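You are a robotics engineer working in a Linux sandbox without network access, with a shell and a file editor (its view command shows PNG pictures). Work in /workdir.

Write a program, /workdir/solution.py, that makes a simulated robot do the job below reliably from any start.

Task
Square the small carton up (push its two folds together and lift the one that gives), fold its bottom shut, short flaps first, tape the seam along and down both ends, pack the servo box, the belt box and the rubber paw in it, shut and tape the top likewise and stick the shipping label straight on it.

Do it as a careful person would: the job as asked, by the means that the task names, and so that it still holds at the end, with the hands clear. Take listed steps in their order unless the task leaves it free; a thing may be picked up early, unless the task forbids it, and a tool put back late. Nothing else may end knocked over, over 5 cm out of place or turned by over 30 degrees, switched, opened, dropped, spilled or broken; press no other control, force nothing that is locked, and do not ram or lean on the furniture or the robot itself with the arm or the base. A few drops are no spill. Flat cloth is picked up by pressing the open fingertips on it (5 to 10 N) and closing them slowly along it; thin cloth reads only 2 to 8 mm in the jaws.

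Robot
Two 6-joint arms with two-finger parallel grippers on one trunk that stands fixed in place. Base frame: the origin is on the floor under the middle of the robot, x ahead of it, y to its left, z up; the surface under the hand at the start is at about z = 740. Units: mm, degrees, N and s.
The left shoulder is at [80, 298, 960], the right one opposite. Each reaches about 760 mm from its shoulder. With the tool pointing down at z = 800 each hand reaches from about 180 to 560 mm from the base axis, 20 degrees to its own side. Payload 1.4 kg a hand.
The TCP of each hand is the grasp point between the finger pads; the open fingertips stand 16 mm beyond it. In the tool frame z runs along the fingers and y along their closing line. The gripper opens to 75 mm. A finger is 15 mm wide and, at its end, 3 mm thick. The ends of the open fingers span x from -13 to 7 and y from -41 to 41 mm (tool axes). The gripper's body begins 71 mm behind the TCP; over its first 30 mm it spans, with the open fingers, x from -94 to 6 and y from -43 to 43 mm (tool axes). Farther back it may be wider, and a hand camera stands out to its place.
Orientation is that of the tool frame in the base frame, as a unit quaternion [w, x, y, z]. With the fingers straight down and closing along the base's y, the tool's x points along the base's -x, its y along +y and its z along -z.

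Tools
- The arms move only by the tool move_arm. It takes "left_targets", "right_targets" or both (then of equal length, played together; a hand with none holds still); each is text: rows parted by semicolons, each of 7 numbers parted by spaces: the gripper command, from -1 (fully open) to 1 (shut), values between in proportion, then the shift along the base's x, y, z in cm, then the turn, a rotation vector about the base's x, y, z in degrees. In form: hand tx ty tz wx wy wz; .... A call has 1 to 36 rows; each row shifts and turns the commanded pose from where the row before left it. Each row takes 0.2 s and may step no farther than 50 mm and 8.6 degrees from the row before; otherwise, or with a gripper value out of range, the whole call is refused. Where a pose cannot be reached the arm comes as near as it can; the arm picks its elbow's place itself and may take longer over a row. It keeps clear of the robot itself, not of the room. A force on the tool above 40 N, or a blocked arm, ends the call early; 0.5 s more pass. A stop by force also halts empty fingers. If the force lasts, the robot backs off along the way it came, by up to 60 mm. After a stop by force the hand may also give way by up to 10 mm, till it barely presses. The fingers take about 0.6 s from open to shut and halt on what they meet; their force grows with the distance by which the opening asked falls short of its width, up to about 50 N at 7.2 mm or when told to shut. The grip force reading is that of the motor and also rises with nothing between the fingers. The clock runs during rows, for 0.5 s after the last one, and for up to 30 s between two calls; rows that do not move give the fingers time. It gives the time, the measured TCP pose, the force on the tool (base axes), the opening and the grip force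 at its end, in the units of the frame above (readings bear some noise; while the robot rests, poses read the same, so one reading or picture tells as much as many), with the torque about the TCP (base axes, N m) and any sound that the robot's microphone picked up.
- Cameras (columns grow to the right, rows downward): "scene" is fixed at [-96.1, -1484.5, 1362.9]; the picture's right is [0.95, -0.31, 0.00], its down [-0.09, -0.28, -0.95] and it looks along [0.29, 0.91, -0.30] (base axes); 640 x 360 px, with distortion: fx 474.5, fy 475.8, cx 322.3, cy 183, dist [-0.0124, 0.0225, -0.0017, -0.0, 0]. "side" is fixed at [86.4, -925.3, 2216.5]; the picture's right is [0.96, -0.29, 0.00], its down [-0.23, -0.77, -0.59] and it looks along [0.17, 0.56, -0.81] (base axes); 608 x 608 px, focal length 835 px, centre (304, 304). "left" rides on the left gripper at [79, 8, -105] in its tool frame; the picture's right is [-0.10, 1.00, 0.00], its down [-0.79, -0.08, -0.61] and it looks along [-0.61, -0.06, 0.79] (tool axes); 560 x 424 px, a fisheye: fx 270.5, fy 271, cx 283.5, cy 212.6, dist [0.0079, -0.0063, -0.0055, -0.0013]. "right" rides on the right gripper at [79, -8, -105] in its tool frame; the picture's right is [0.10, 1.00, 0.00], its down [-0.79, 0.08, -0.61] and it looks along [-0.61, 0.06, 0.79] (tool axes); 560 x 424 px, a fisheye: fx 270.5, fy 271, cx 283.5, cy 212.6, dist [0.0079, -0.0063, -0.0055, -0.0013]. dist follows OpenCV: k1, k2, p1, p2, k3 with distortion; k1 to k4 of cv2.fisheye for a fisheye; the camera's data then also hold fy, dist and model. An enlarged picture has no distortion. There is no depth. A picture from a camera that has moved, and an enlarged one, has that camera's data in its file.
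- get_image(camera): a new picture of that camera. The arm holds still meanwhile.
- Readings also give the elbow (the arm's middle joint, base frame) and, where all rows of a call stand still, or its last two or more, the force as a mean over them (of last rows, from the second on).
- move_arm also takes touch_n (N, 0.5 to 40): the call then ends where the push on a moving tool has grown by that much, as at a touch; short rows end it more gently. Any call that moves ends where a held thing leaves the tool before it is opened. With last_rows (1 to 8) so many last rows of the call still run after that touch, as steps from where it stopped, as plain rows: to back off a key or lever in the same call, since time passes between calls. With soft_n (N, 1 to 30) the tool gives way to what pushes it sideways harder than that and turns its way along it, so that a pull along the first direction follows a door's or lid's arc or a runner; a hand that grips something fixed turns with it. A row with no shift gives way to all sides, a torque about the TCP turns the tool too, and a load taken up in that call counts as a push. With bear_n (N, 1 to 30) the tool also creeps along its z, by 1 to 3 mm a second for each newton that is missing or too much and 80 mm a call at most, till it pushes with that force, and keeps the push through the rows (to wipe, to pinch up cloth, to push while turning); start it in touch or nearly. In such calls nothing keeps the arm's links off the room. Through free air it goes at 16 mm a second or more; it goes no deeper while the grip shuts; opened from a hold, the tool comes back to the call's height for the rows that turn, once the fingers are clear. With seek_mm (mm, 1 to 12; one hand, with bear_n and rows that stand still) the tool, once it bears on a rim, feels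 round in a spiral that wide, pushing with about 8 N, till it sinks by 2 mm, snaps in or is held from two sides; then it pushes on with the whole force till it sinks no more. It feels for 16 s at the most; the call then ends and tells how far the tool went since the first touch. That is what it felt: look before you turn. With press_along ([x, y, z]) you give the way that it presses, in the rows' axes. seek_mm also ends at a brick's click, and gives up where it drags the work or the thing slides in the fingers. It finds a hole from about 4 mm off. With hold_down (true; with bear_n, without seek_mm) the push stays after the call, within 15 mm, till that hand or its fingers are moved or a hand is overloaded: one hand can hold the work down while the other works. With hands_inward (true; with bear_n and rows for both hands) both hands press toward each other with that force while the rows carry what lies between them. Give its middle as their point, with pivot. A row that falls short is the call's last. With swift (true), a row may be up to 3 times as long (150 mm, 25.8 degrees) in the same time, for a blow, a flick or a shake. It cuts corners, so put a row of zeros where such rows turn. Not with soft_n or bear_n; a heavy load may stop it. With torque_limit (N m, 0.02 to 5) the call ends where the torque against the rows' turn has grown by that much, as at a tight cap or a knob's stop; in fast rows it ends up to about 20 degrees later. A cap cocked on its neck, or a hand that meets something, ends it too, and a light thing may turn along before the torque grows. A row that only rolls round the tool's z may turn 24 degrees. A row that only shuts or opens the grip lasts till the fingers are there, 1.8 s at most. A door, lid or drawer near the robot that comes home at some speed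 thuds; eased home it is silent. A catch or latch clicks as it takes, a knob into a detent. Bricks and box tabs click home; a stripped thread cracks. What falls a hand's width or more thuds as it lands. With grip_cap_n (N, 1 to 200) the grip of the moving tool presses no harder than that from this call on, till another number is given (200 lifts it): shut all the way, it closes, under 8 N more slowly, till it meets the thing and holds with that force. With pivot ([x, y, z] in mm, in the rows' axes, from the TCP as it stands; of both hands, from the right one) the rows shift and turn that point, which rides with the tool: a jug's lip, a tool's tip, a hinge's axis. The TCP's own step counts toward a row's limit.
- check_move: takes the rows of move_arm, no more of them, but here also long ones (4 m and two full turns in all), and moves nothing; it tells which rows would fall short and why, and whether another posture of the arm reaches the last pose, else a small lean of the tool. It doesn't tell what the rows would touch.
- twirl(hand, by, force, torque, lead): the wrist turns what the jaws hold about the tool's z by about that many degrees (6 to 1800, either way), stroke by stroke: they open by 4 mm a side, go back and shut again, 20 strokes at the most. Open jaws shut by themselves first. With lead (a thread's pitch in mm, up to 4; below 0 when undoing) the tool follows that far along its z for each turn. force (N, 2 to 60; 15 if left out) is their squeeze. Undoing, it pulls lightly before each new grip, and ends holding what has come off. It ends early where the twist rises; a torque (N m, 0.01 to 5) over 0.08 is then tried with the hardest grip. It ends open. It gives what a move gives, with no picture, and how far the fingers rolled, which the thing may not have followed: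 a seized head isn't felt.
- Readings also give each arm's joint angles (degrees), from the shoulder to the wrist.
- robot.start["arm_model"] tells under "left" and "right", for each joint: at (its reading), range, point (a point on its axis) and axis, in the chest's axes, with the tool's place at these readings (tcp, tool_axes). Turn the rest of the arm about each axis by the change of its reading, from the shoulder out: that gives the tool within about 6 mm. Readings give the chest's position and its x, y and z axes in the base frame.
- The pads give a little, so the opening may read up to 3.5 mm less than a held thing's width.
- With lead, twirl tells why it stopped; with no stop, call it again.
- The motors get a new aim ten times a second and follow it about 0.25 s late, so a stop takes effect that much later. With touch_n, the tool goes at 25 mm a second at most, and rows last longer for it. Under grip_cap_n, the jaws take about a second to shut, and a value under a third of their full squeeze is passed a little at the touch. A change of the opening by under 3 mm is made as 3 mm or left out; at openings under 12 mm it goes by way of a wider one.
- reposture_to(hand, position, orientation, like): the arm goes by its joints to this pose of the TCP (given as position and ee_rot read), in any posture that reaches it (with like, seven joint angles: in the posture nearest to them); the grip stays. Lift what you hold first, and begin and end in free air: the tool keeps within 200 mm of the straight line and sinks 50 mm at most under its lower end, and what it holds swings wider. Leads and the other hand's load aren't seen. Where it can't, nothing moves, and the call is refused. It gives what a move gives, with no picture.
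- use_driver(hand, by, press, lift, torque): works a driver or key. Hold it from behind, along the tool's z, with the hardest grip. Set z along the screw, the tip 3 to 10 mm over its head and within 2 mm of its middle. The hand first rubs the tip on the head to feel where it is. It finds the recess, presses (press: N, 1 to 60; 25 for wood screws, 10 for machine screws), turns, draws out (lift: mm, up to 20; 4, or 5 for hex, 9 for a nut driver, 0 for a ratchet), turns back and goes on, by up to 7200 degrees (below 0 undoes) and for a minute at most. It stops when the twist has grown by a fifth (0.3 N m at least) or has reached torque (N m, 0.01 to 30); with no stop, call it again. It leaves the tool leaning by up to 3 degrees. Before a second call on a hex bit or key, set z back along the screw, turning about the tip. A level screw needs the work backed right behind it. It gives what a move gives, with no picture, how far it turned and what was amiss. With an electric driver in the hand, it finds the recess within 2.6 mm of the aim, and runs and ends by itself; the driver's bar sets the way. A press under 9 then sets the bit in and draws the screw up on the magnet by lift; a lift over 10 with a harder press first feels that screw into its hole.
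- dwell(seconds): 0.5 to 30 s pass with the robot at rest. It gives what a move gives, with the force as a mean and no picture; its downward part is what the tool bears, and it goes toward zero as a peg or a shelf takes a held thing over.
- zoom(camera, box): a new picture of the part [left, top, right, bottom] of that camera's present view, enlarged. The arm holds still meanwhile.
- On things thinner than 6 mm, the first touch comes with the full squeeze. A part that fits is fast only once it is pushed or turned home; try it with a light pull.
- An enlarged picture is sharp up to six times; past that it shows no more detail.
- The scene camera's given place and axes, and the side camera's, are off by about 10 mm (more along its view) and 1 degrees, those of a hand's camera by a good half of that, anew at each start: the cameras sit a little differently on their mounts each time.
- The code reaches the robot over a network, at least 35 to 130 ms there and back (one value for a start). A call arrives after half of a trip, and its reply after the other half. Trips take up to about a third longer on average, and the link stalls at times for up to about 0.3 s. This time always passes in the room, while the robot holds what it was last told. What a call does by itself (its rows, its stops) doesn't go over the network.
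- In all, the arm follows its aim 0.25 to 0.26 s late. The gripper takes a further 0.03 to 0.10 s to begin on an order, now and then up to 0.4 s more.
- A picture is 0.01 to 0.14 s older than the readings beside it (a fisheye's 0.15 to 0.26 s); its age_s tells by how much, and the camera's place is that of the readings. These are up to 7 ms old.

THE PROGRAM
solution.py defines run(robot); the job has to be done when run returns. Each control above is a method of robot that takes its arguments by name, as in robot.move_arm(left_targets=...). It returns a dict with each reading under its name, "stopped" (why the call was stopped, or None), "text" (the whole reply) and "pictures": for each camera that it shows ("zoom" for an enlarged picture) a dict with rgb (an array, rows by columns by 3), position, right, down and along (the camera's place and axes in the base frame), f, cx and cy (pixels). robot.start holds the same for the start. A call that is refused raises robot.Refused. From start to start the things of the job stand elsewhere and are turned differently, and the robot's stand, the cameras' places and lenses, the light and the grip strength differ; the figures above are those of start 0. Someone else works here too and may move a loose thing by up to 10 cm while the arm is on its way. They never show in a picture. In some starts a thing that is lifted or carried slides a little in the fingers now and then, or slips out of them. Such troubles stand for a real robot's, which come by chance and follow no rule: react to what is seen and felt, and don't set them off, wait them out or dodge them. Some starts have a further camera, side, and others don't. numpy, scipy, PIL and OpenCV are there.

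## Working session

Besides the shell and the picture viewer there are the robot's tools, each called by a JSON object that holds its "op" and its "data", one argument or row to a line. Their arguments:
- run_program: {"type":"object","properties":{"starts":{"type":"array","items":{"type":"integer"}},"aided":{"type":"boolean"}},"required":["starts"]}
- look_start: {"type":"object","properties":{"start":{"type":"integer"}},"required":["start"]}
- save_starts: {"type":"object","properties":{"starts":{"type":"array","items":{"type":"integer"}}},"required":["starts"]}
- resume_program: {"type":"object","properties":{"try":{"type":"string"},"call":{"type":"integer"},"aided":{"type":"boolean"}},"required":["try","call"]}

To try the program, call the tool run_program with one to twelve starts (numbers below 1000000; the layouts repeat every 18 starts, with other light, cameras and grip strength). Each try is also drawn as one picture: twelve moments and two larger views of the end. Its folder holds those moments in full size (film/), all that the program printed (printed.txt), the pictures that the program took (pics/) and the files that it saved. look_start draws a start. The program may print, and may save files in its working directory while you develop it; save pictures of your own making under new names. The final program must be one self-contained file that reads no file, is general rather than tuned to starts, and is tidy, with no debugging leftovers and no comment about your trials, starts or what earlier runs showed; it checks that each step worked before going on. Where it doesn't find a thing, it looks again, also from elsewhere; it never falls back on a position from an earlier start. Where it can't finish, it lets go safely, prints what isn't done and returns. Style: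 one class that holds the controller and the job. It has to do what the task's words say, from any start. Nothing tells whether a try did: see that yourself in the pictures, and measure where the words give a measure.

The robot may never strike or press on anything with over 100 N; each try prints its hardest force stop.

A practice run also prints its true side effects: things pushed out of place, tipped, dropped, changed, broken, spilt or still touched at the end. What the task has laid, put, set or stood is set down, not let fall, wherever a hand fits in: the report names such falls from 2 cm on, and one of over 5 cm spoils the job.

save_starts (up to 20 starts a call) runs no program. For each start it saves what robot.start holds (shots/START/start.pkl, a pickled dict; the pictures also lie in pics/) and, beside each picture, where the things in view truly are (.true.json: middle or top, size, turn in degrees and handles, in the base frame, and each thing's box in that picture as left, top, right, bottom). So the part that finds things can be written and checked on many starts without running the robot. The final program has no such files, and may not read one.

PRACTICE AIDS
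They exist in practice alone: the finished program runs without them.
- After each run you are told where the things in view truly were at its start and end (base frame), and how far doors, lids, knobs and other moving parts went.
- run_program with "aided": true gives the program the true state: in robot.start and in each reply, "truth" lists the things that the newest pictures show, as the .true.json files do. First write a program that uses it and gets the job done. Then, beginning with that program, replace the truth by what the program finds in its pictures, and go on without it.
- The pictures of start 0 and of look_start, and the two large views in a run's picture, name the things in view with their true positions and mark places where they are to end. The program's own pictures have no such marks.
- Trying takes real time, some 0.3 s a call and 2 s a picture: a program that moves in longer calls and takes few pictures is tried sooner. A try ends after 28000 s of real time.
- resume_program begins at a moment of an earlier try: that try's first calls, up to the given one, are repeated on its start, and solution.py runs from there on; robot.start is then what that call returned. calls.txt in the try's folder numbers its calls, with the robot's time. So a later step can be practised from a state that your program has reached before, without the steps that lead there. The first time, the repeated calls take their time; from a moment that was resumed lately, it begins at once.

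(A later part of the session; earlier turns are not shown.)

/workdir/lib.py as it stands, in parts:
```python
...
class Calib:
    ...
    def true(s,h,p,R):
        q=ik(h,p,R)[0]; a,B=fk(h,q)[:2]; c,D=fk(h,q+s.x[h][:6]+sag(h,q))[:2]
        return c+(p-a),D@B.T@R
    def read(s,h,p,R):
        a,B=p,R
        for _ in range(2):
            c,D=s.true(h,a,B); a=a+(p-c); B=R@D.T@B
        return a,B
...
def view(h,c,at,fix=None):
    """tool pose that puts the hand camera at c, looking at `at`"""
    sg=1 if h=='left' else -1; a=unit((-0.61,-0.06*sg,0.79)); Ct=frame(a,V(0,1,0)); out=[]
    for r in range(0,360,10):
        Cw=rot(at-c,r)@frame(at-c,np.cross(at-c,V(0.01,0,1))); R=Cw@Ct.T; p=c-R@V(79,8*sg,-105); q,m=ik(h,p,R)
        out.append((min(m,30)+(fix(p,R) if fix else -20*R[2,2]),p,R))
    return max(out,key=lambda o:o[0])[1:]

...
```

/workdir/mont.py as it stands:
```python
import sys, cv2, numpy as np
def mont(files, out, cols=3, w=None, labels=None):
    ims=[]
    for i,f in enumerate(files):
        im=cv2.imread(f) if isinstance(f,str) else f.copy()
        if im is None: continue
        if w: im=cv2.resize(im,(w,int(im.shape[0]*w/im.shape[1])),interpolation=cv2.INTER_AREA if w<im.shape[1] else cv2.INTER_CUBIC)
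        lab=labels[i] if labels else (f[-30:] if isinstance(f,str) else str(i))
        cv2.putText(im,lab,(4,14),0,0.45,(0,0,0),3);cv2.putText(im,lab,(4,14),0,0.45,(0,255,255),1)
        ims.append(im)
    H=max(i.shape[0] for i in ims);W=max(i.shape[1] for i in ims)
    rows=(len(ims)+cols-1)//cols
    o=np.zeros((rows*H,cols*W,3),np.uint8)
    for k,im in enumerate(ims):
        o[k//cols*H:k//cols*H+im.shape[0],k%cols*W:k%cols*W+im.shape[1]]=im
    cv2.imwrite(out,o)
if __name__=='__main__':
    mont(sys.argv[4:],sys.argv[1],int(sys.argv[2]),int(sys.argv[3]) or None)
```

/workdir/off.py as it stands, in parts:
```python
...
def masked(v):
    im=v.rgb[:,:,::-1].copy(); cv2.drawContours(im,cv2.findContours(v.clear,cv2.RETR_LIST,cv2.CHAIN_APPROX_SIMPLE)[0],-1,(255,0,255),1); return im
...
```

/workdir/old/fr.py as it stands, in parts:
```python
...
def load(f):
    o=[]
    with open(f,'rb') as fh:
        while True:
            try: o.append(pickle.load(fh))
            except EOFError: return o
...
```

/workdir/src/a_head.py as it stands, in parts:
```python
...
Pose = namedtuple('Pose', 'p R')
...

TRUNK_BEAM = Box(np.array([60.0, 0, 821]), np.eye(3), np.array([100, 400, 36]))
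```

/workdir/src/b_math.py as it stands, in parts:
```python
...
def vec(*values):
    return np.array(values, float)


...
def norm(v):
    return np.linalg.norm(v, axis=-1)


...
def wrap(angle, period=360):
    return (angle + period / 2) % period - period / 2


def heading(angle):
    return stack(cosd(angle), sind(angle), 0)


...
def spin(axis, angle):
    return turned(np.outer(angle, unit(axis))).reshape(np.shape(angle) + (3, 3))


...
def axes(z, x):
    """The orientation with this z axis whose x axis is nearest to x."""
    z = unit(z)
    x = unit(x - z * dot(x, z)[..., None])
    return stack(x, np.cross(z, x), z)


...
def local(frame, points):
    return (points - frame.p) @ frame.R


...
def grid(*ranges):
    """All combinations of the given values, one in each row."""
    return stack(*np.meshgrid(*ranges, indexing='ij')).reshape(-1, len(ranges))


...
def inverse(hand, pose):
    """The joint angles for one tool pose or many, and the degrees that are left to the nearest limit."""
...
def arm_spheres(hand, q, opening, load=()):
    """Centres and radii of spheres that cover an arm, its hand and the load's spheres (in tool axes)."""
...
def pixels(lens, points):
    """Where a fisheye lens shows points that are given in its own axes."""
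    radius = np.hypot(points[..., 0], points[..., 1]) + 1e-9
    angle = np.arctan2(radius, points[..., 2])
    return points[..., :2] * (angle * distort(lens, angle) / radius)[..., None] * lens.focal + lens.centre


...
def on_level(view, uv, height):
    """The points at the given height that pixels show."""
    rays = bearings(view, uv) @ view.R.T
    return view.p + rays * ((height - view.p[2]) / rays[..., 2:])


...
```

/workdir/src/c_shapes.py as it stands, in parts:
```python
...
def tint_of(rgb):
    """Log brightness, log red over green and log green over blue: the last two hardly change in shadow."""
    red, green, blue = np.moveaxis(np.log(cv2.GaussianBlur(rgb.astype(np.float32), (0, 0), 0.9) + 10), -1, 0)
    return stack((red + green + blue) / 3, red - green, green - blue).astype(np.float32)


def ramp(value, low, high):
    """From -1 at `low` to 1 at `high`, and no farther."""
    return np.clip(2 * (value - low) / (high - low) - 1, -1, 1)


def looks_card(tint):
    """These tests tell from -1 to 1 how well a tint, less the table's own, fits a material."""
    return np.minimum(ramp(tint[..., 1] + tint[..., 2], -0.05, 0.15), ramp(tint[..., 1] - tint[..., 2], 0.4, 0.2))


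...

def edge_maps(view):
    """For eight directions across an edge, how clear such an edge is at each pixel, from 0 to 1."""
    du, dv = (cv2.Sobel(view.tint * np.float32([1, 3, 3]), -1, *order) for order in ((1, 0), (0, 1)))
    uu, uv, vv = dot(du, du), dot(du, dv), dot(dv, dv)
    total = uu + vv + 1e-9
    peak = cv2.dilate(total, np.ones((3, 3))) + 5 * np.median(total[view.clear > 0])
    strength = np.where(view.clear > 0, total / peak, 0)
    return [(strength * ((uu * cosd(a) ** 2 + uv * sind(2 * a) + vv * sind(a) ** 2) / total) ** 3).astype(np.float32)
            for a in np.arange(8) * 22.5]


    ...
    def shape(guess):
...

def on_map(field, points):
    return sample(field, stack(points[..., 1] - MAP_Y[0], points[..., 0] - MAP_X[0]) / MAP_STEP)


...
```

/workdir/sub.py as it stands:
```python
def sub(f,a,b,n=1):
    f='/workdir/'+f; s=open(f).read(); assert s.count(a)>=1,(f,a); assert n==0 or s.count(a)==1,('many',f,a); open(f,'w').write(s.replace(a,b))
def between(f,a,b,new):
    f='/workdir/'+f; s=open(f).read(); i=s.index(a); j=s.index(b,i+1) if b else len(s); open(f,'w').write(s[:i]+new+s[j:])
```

View /workdir/v/a.png

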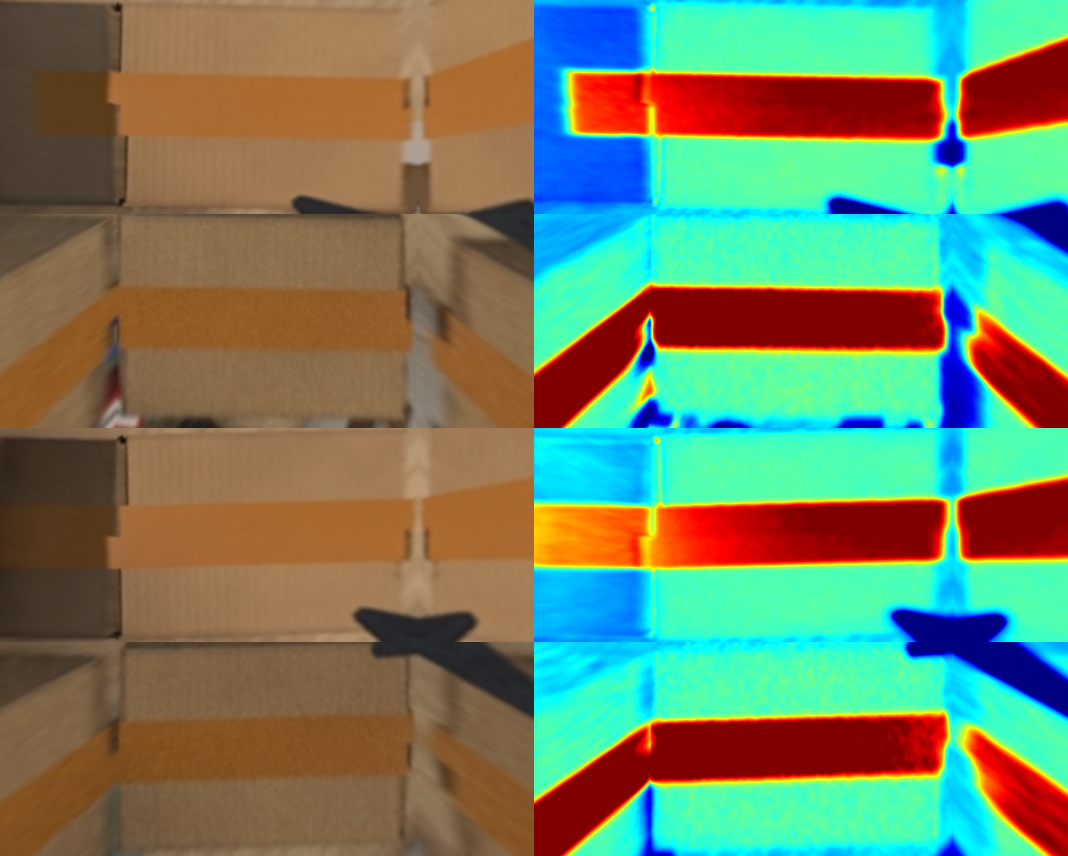

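```bash
cd /workdir && cat > /tmp/e2.py <<'EOF'
from sub import *
f='src/c_shapes.py'
between(f,"def looks_card(tint):","def edge_maps(view):",'''def warmth(tint):
    return tint[..., 1] + tint[..., 2]


def rosiness(tint):
    return tint[..., 1] - tint[..., 2]


def looks_card(tint):
    """These tests tell from -1 to 1 how well a tint, less the table's own, fits a material."""
    return np.minimum(ramp(warmth(tint), -0.05, 0.15), ramp(rosiness(tint), 0.4, 0.2))


def looks_brown(tint):
    return np.minimum(ramp(warmth(tint), -0.3, -0.12), ramp(np.abs(rosiness(tint)), 0.45, 0.25))


def looks_red(tint):
    return ramp(rosiness(tint), 0.3, 0.7)


def looks_blue(tint):
    return ramp(tint[..., 2], -0.3, -0.6)


def looks_black(tint):
    around = cv2.morphologyEx(cv2.medianBlur(tint[..., 0].astype(np.float32), 5), cv2.MORPH_CLOSE, np.ones((75, 75)))
    return np.minimum(ramp(around - tint[..., 0], 0.3, 0.7), ramp(warmth(tint), 0.1, -0.1))


def looks_white(tint):
    around = cv2.morphologyEx(tint[..., 0].astype(np.float32), cv2.MORPH_OPEN, np.ones((161, 161)))
    return np.minimum(ramp(tint[..., 0] - around, 0.5, 0.9), ramp(warmth(tint), -0.1, -0.3))


''')
EOF
python3 /tmp/e2.py; cat > t7.py <<'EOF'
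exec(open('off.py').read())
def shot_view(k,cam='left'):
    st=pickle.load(open(f'shots/{k}/start.pkl','rb')); p=st['pictures'][cam]
    v=SimpleNamespace(hand=cam,rgb=p['rgb'],tint=tint_of(p['rgb']),dist=p['dist'],focal=vec(p['f'],p['fy']),centre=vec(p['cx'],p['cy']),p=vec(*p['position']),R=axes(vec(*p['along']),vec(*p['right'])))
    v.clear=cv2.circle(np.zeros(v.rgb.shape[:2],np.uint8),v.centre.astype(int),272,255,-1)
    w,x,y,z=st[f'{cam}_ee_rot']; pose=Pose(vec(*st[f'{cam}_position']),Rotation.from_quat([x,y,z,w]).as_matrix())
    C,Rr=arm_spheres(cam,inverse(cam,pose)[0],75)
    for c,r in zip(local(v,C),Rr):
        if c[2]>0.3*norm(c)>0.4*r: cv2.circle(v.clear,pixels(v,c).astype(int),int(v.focal[0]*np.arcsin(r/norm(c)))+8,0,-1)
    t=v.tint[v.clear>0][:,1:]; t=t[np.abs(t[:,0]-t[:,1])<0.3]; w=np.median(t[t.sum(1)>np.percentile(t.sum(1),80)],0)
    for _ in range(8): w=t[norm(t-w)<0.05].mean(0)
    v.wood=np.r_[0,w]; j=json.load(open(f'shots/{k}/pics/000_{cam}.true.json')); v.truth={t['name']:t for t in (j if isinstance(j,list) else j['things'])}
    return v
if __name__=='__main__':
    ims=[]
    for k in map(int,sys.argv[1:]):
        v=shot_view(k); d=v.tint-v.wood; im=masked(v); o=im//2
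        for test,c in ((looks_black,(0,255,0)),(looks_white,(0,255,255)),(looks_red,(0,0,255)),(looks_blue,(255,0,0))): o[(test(d)>0)&(v.clear>0)]=c
        ims.append(np.hstack([im[:300],o[:300]]))
    im=np.vstack([np.hstack(ims[i:i+2]) for i in range(0,len(ims),2)]); cv2.imwrite('v/a.png',cv2.resize(im,None,fx=0.7,fy=0.7,interpolation=cv2.INTER_AREA))
EOF
python3 t7.py 0 1 3 4 5 6 7 8 9 10
```

```text
(no output)
```

View /workdir/v/a.png

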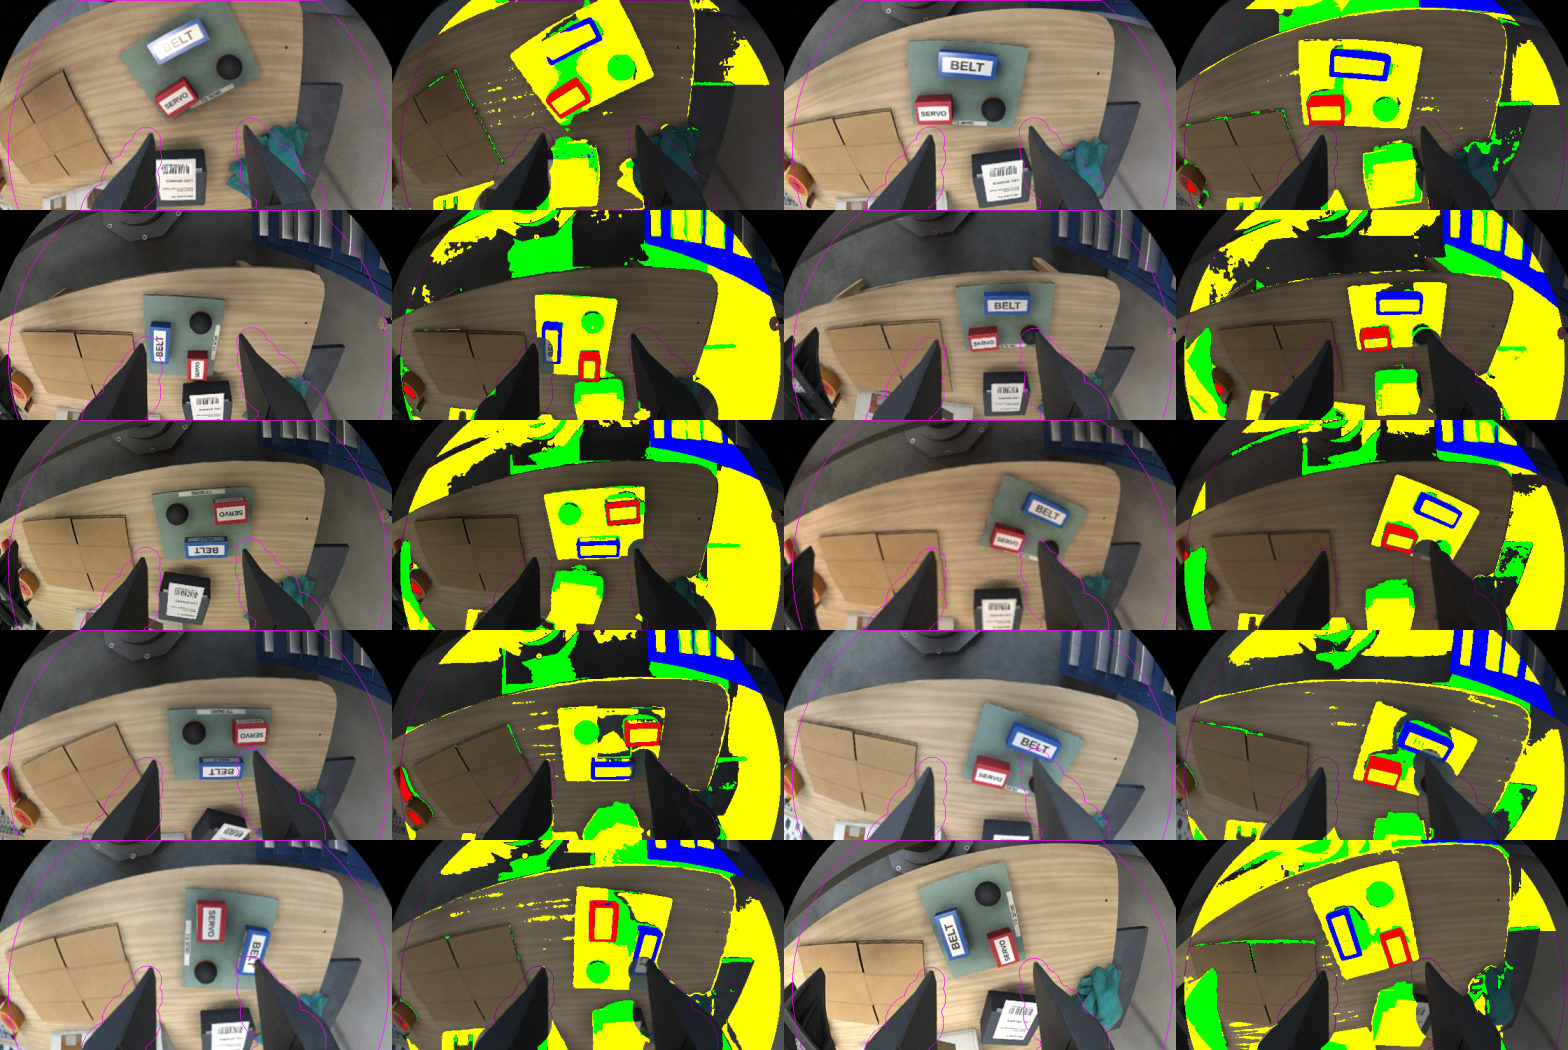

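```bash
cd /workdir && cat > /tmp/e3.py <<'EOF'
from sub import *
f='src/c_shapes.py'
between(f,"def looks_blue(tint):","def edge_maps(view):",'''def blueness(tint):
    return -tint[..., 2]


def blackness(tint):
    return -tint[..., 0] - 3 * np.maximum(np.abs(rosiness(tint) - 0.05) - 0.15, 0)


def whiteness(tint):
    return tint[..., 0] - np.maximum(warmth(tint) + 0.25, 0)


''')
sub(f,'''def on_map(field, points):''','''def block_corners(length, width, height):
    return grid((-length / 2, length / 2), (-width / 2, width / 2), (0, height))


DOME = np.vstack([radius * heading(np.arange(0, 360, 20)) + z * Z for radius, z in ((21, 2), (22, 11), (17, 24), (8, 31))])
SERVO = Thing('servo box', rosiness, np.arange(0.2, 1, 0.1), (62, 44, 32), block_corners)
BELT = Thing('belt box', blueness, np.arange(0.1, 0.9, 0.08), (90, 40, 26), block_corners)
PAW = Thing('rubber paw', blackness, np.arange(-5, -2.6, 0.12), (44, 44, 33), lambda *size: DOME)
LABEL = Thing('label', whiteness, np.arange(4.2, 5.6, 0.08), (114, 76, 0), block_corners)
COMPASS = heading(np.arange(0, 360, 15))


def fit_outline(view, rim, corners):
    """Lay the shadow that corners cast from the eye over a blob's rim, both in one level plane.

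    The corners are given relative to that plane. Returns the x, y and yaw that fit best, and the mean miss.
    """
    yaws = np.arange(-90, 90, 0.5 if np.ptp(corners[:, 2]) == 0 else 3)
    turned_corners, places = corners @ spin(Z, -yaws), np.tile((rim.min(0) + rim.max(0)) / 2, (len(yaws), 1))
    reach, weight = (rim @ COMPASS.T).max(0), 1
    for _ in range(4):
        rays = places[:, None] + turned_corners - view.p
        miss = reach - ((view.p + rays * (rim[0, 2] - view.p[2]) / rays[..., 2:]) @ COMPASS.T).max(1)
        places += 2 * (weight * miss) @ COMPASS / np.sum(weight + 0 * miss, -1, keepdims=True)
        weight = 1 / (1 + (miss / 4) ** 2)
    misses = np.minimum(np.abs(miss), 6).mean(-1)
    return (*places[misses.argmin(), :2], yaws[misses.argmin()], misses.min())


def blobs_like(view, thing, size, base, tint):
    """Rows of x, y, yaw and miss for all blobs, at all levels of its colour, that are about as large as a thing."""
    measure = np.where(view.clear > 0, thing.measure(tint), -np.inf)
    corners, fits = thing.corners(*size) - size[2] / 2 * Z, [(0, 0, 0, 6)]
    for level in thing.levels:
        mask = cv2.morphologyEx((measure > level).astype(np.uint8), cv2.MORPH_CLOSE, np.ones((3, 3)))
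        for contour in cv2.findContours(mask, cv2.RETR_LIST, cv2.CHAIN_APPROX_SIMPLE)[0]:
            rim = on_level(view, cv2.convexHull(contour)[:, 0], base + size[2] / 2)
            if 0.6 < cv2.contourArea(rim[:, :2].astype(np.float32)) / size[0] / size[1] < 2.4:
                fits.append(fit_outline(view, rim, corners))
    return np.array(fits)


def on_map(field, points):''')
sub('src/a_head.py','''TRUNK_BEAM =''','''# A small thing: the measure of its colour and the levels of that to try, its size, and its corners for a size.
Thing = namedtuple('Thing', 'name measure levels size corners')

TRUNK_BEAM =''')
EOF
python3 /tmp/e3.py; cat > t8.py <<'EOF'
exec(open('t7.py').read().split("if __name__")[0])
for k in range(18):
    v=shot_view(k); out=[]; t0=time.time()
    for th,name,base in ((SERVO,'servo box',748),(BELT,'belt box',748),(PAW,'rubber paw',748),(LABEL,'shipping label',815)):
        F=blobs_like(v,th,th.size,base,v.tint-v.wood); q=np.maximum(1-F[:,3]/3.5,0); votes=(cdist(F[:,:2],F[:,:2])<8)@q; i=np.argmax(votes+q); T=v.truth.get(name)
        far=norm(F[:,:2]-F[i,:2])>25
        out.append(f"{votes[i]:4.1f}/{(votes*far).max():3.1f} m{F[i,3]:.1f} "+(f"{F[i,0]-T['centre'][0]:4.0f}{F[i,1]-T['centre'][1]:4.0f}{wrap(F[i,2]-T['yaw']-90*(th is LABEL),180):4.0f}" if T else '   -   -   -'))
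    print(f'{k:2d}',' | '.join(out),f'{time.time()-t0:.1f}')
EOF
python3 t8.py
```

```text
 0  1.3/0.0 m1.6    7 -10   3 |  1.6/0.1 m0.5    8 -12   2 |  3.7/0.0 m0.3    3 -15  -6 |  2.1/0.0 m2.3    4  -4   4 0.2
 1  3.0/0.0 m0.6   -0 -14   4 |  3.3/0.2 m0.5   -4 -14   3 |  4.2/0.1 m0.3   -7 -12 -62 |  2.4/0.0 m1.8  -12  -7   4 0.2
 2  0.0/0.0 m6.0 -440-171  30 |  0.6/0.0 m1.4  -15  23  -1 |  3.2/0.2 m0.5  -12  17  33 |  0.0/0.0 m6.0 -552-205   0 0.2
 3  2.3/0.0 m1.0    1 -13   0 |  0.6/0.0 m2.4   -3 -11   2 |  4.6/0.1 m0.2   -1 -12 -30 |  4.8/0.0 m1.2   -3 -17  -2 0.2
 4  0.5/0.0 m2.2  -25   6  -4 |  2.9/0.0 m0.7  -18   8  -2 |  0.6/0.3 m2.5  137 212 -61 |  0.0/0.0 m6.0 -585-303   1 0.2
 5  1.7/0.0 m0.9    2   5  -3 |  2.1/0.0 m0.8    0   3  -1 |  4.5/0.0 m0.3   -0   5  42 |  3.5/0.3 m1.5   -1   2  -2 0.2
 6  3.2/0.1 m0.5    7   1   0 |  3.2/0.0 m0.5    4   3   2 |  0.5/0.2 m3.0  284-339 -36 |  1.7/0.4 m0.9   20  -0   1 0.2
 7  1.8/0.1 m1.1   -0  -6   1 |  0.3/0.0 m2.3   -2 -10   3 |  4.5/0.4 m0.2    1  -6  16 |  0.6/0.0 m2.9   -2  -3  -2 0.2
 8  4.5/0.0 m0.4   16 -13  -9 |  3.4/0.1 m0.9   23  -1  -7 |  0.0/0.0 m6.0 -486-375 -75 |  0.3/0.1 m2.8   43 -36  -6 0.2
 9  3.9/0.0 m0.5  -10  -1   0 |  0.3/0.0 m2.6  -14  -3  -4 |  4.0/0.1 m0.3  -12  -2   9 |  0.7/0.1 m2.5  -14  -7  -0 0.2
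10  2.7/0.1 m0.9   -5 -10   5 |  3.1/0.0 m0.6    7 -17   7 |  4.8/0.5 m0.2   -4 -22  11 |  1.3/0.0 m2.7    0   5  13 0.2
11  3.3/0.0 m0.5    1  -1  -2 |  3.9/0.0 m0.6   -2   2   0 |  0.6/0.0 m2.4   -4   1 -65 |  4.0/0.0 m0.8    8  -1  -0 0.2
12  0.9/0.0 m2.3   -2  -2   8 |  0.0/0.0 m3.4  309-187 -74 |  4.1/0.2 m0.3   13  -6  17 |  2.0/0.1 m2.3   33  19   8 0.2
13  4.4/0.0 m0.6  -16  -7   3 |  3.1/0.0 m0.7  -17  -5  -1 |  4.3/0.3 m0.3  -19  -6 -45 |  0.1/0.0 m3.3  -23  -6   2 0.2
14  0.9/0.0 m1.8   10 -15  -1 |  2.3/0.1 m0.8   11 -19   1 |  4.2/0.2 m0.2    9 -15 -46 |  2.4/0.4 m1.8   15 -20  -2 0.2
15  1.0/0.0 m1.8    2  -2  -1 |  1.6/0.0 m0.8   -2  -4  -2 |  4.3/0.1 m0.3   -2   0  17 |  2.7/0.0 m1.2   -4  -7  -5 0.2
16  0.7/0.0 m1.4   12  13   2 |  3.9/0.1 m0.6   11  15   1 |  4.8/0.3 m0.3   15  17  26 |  1.5/0.2 m2.0   25  20  -2 0.2
17  0.1/0.0 m3.1  -25   5   3 |  2.3/0.1 m0.5  -20   3   2 |  0.3/0.0 m3.1  158-298  66 |  0.1/0.0 m3.3 -286-442 -54 0.2
```

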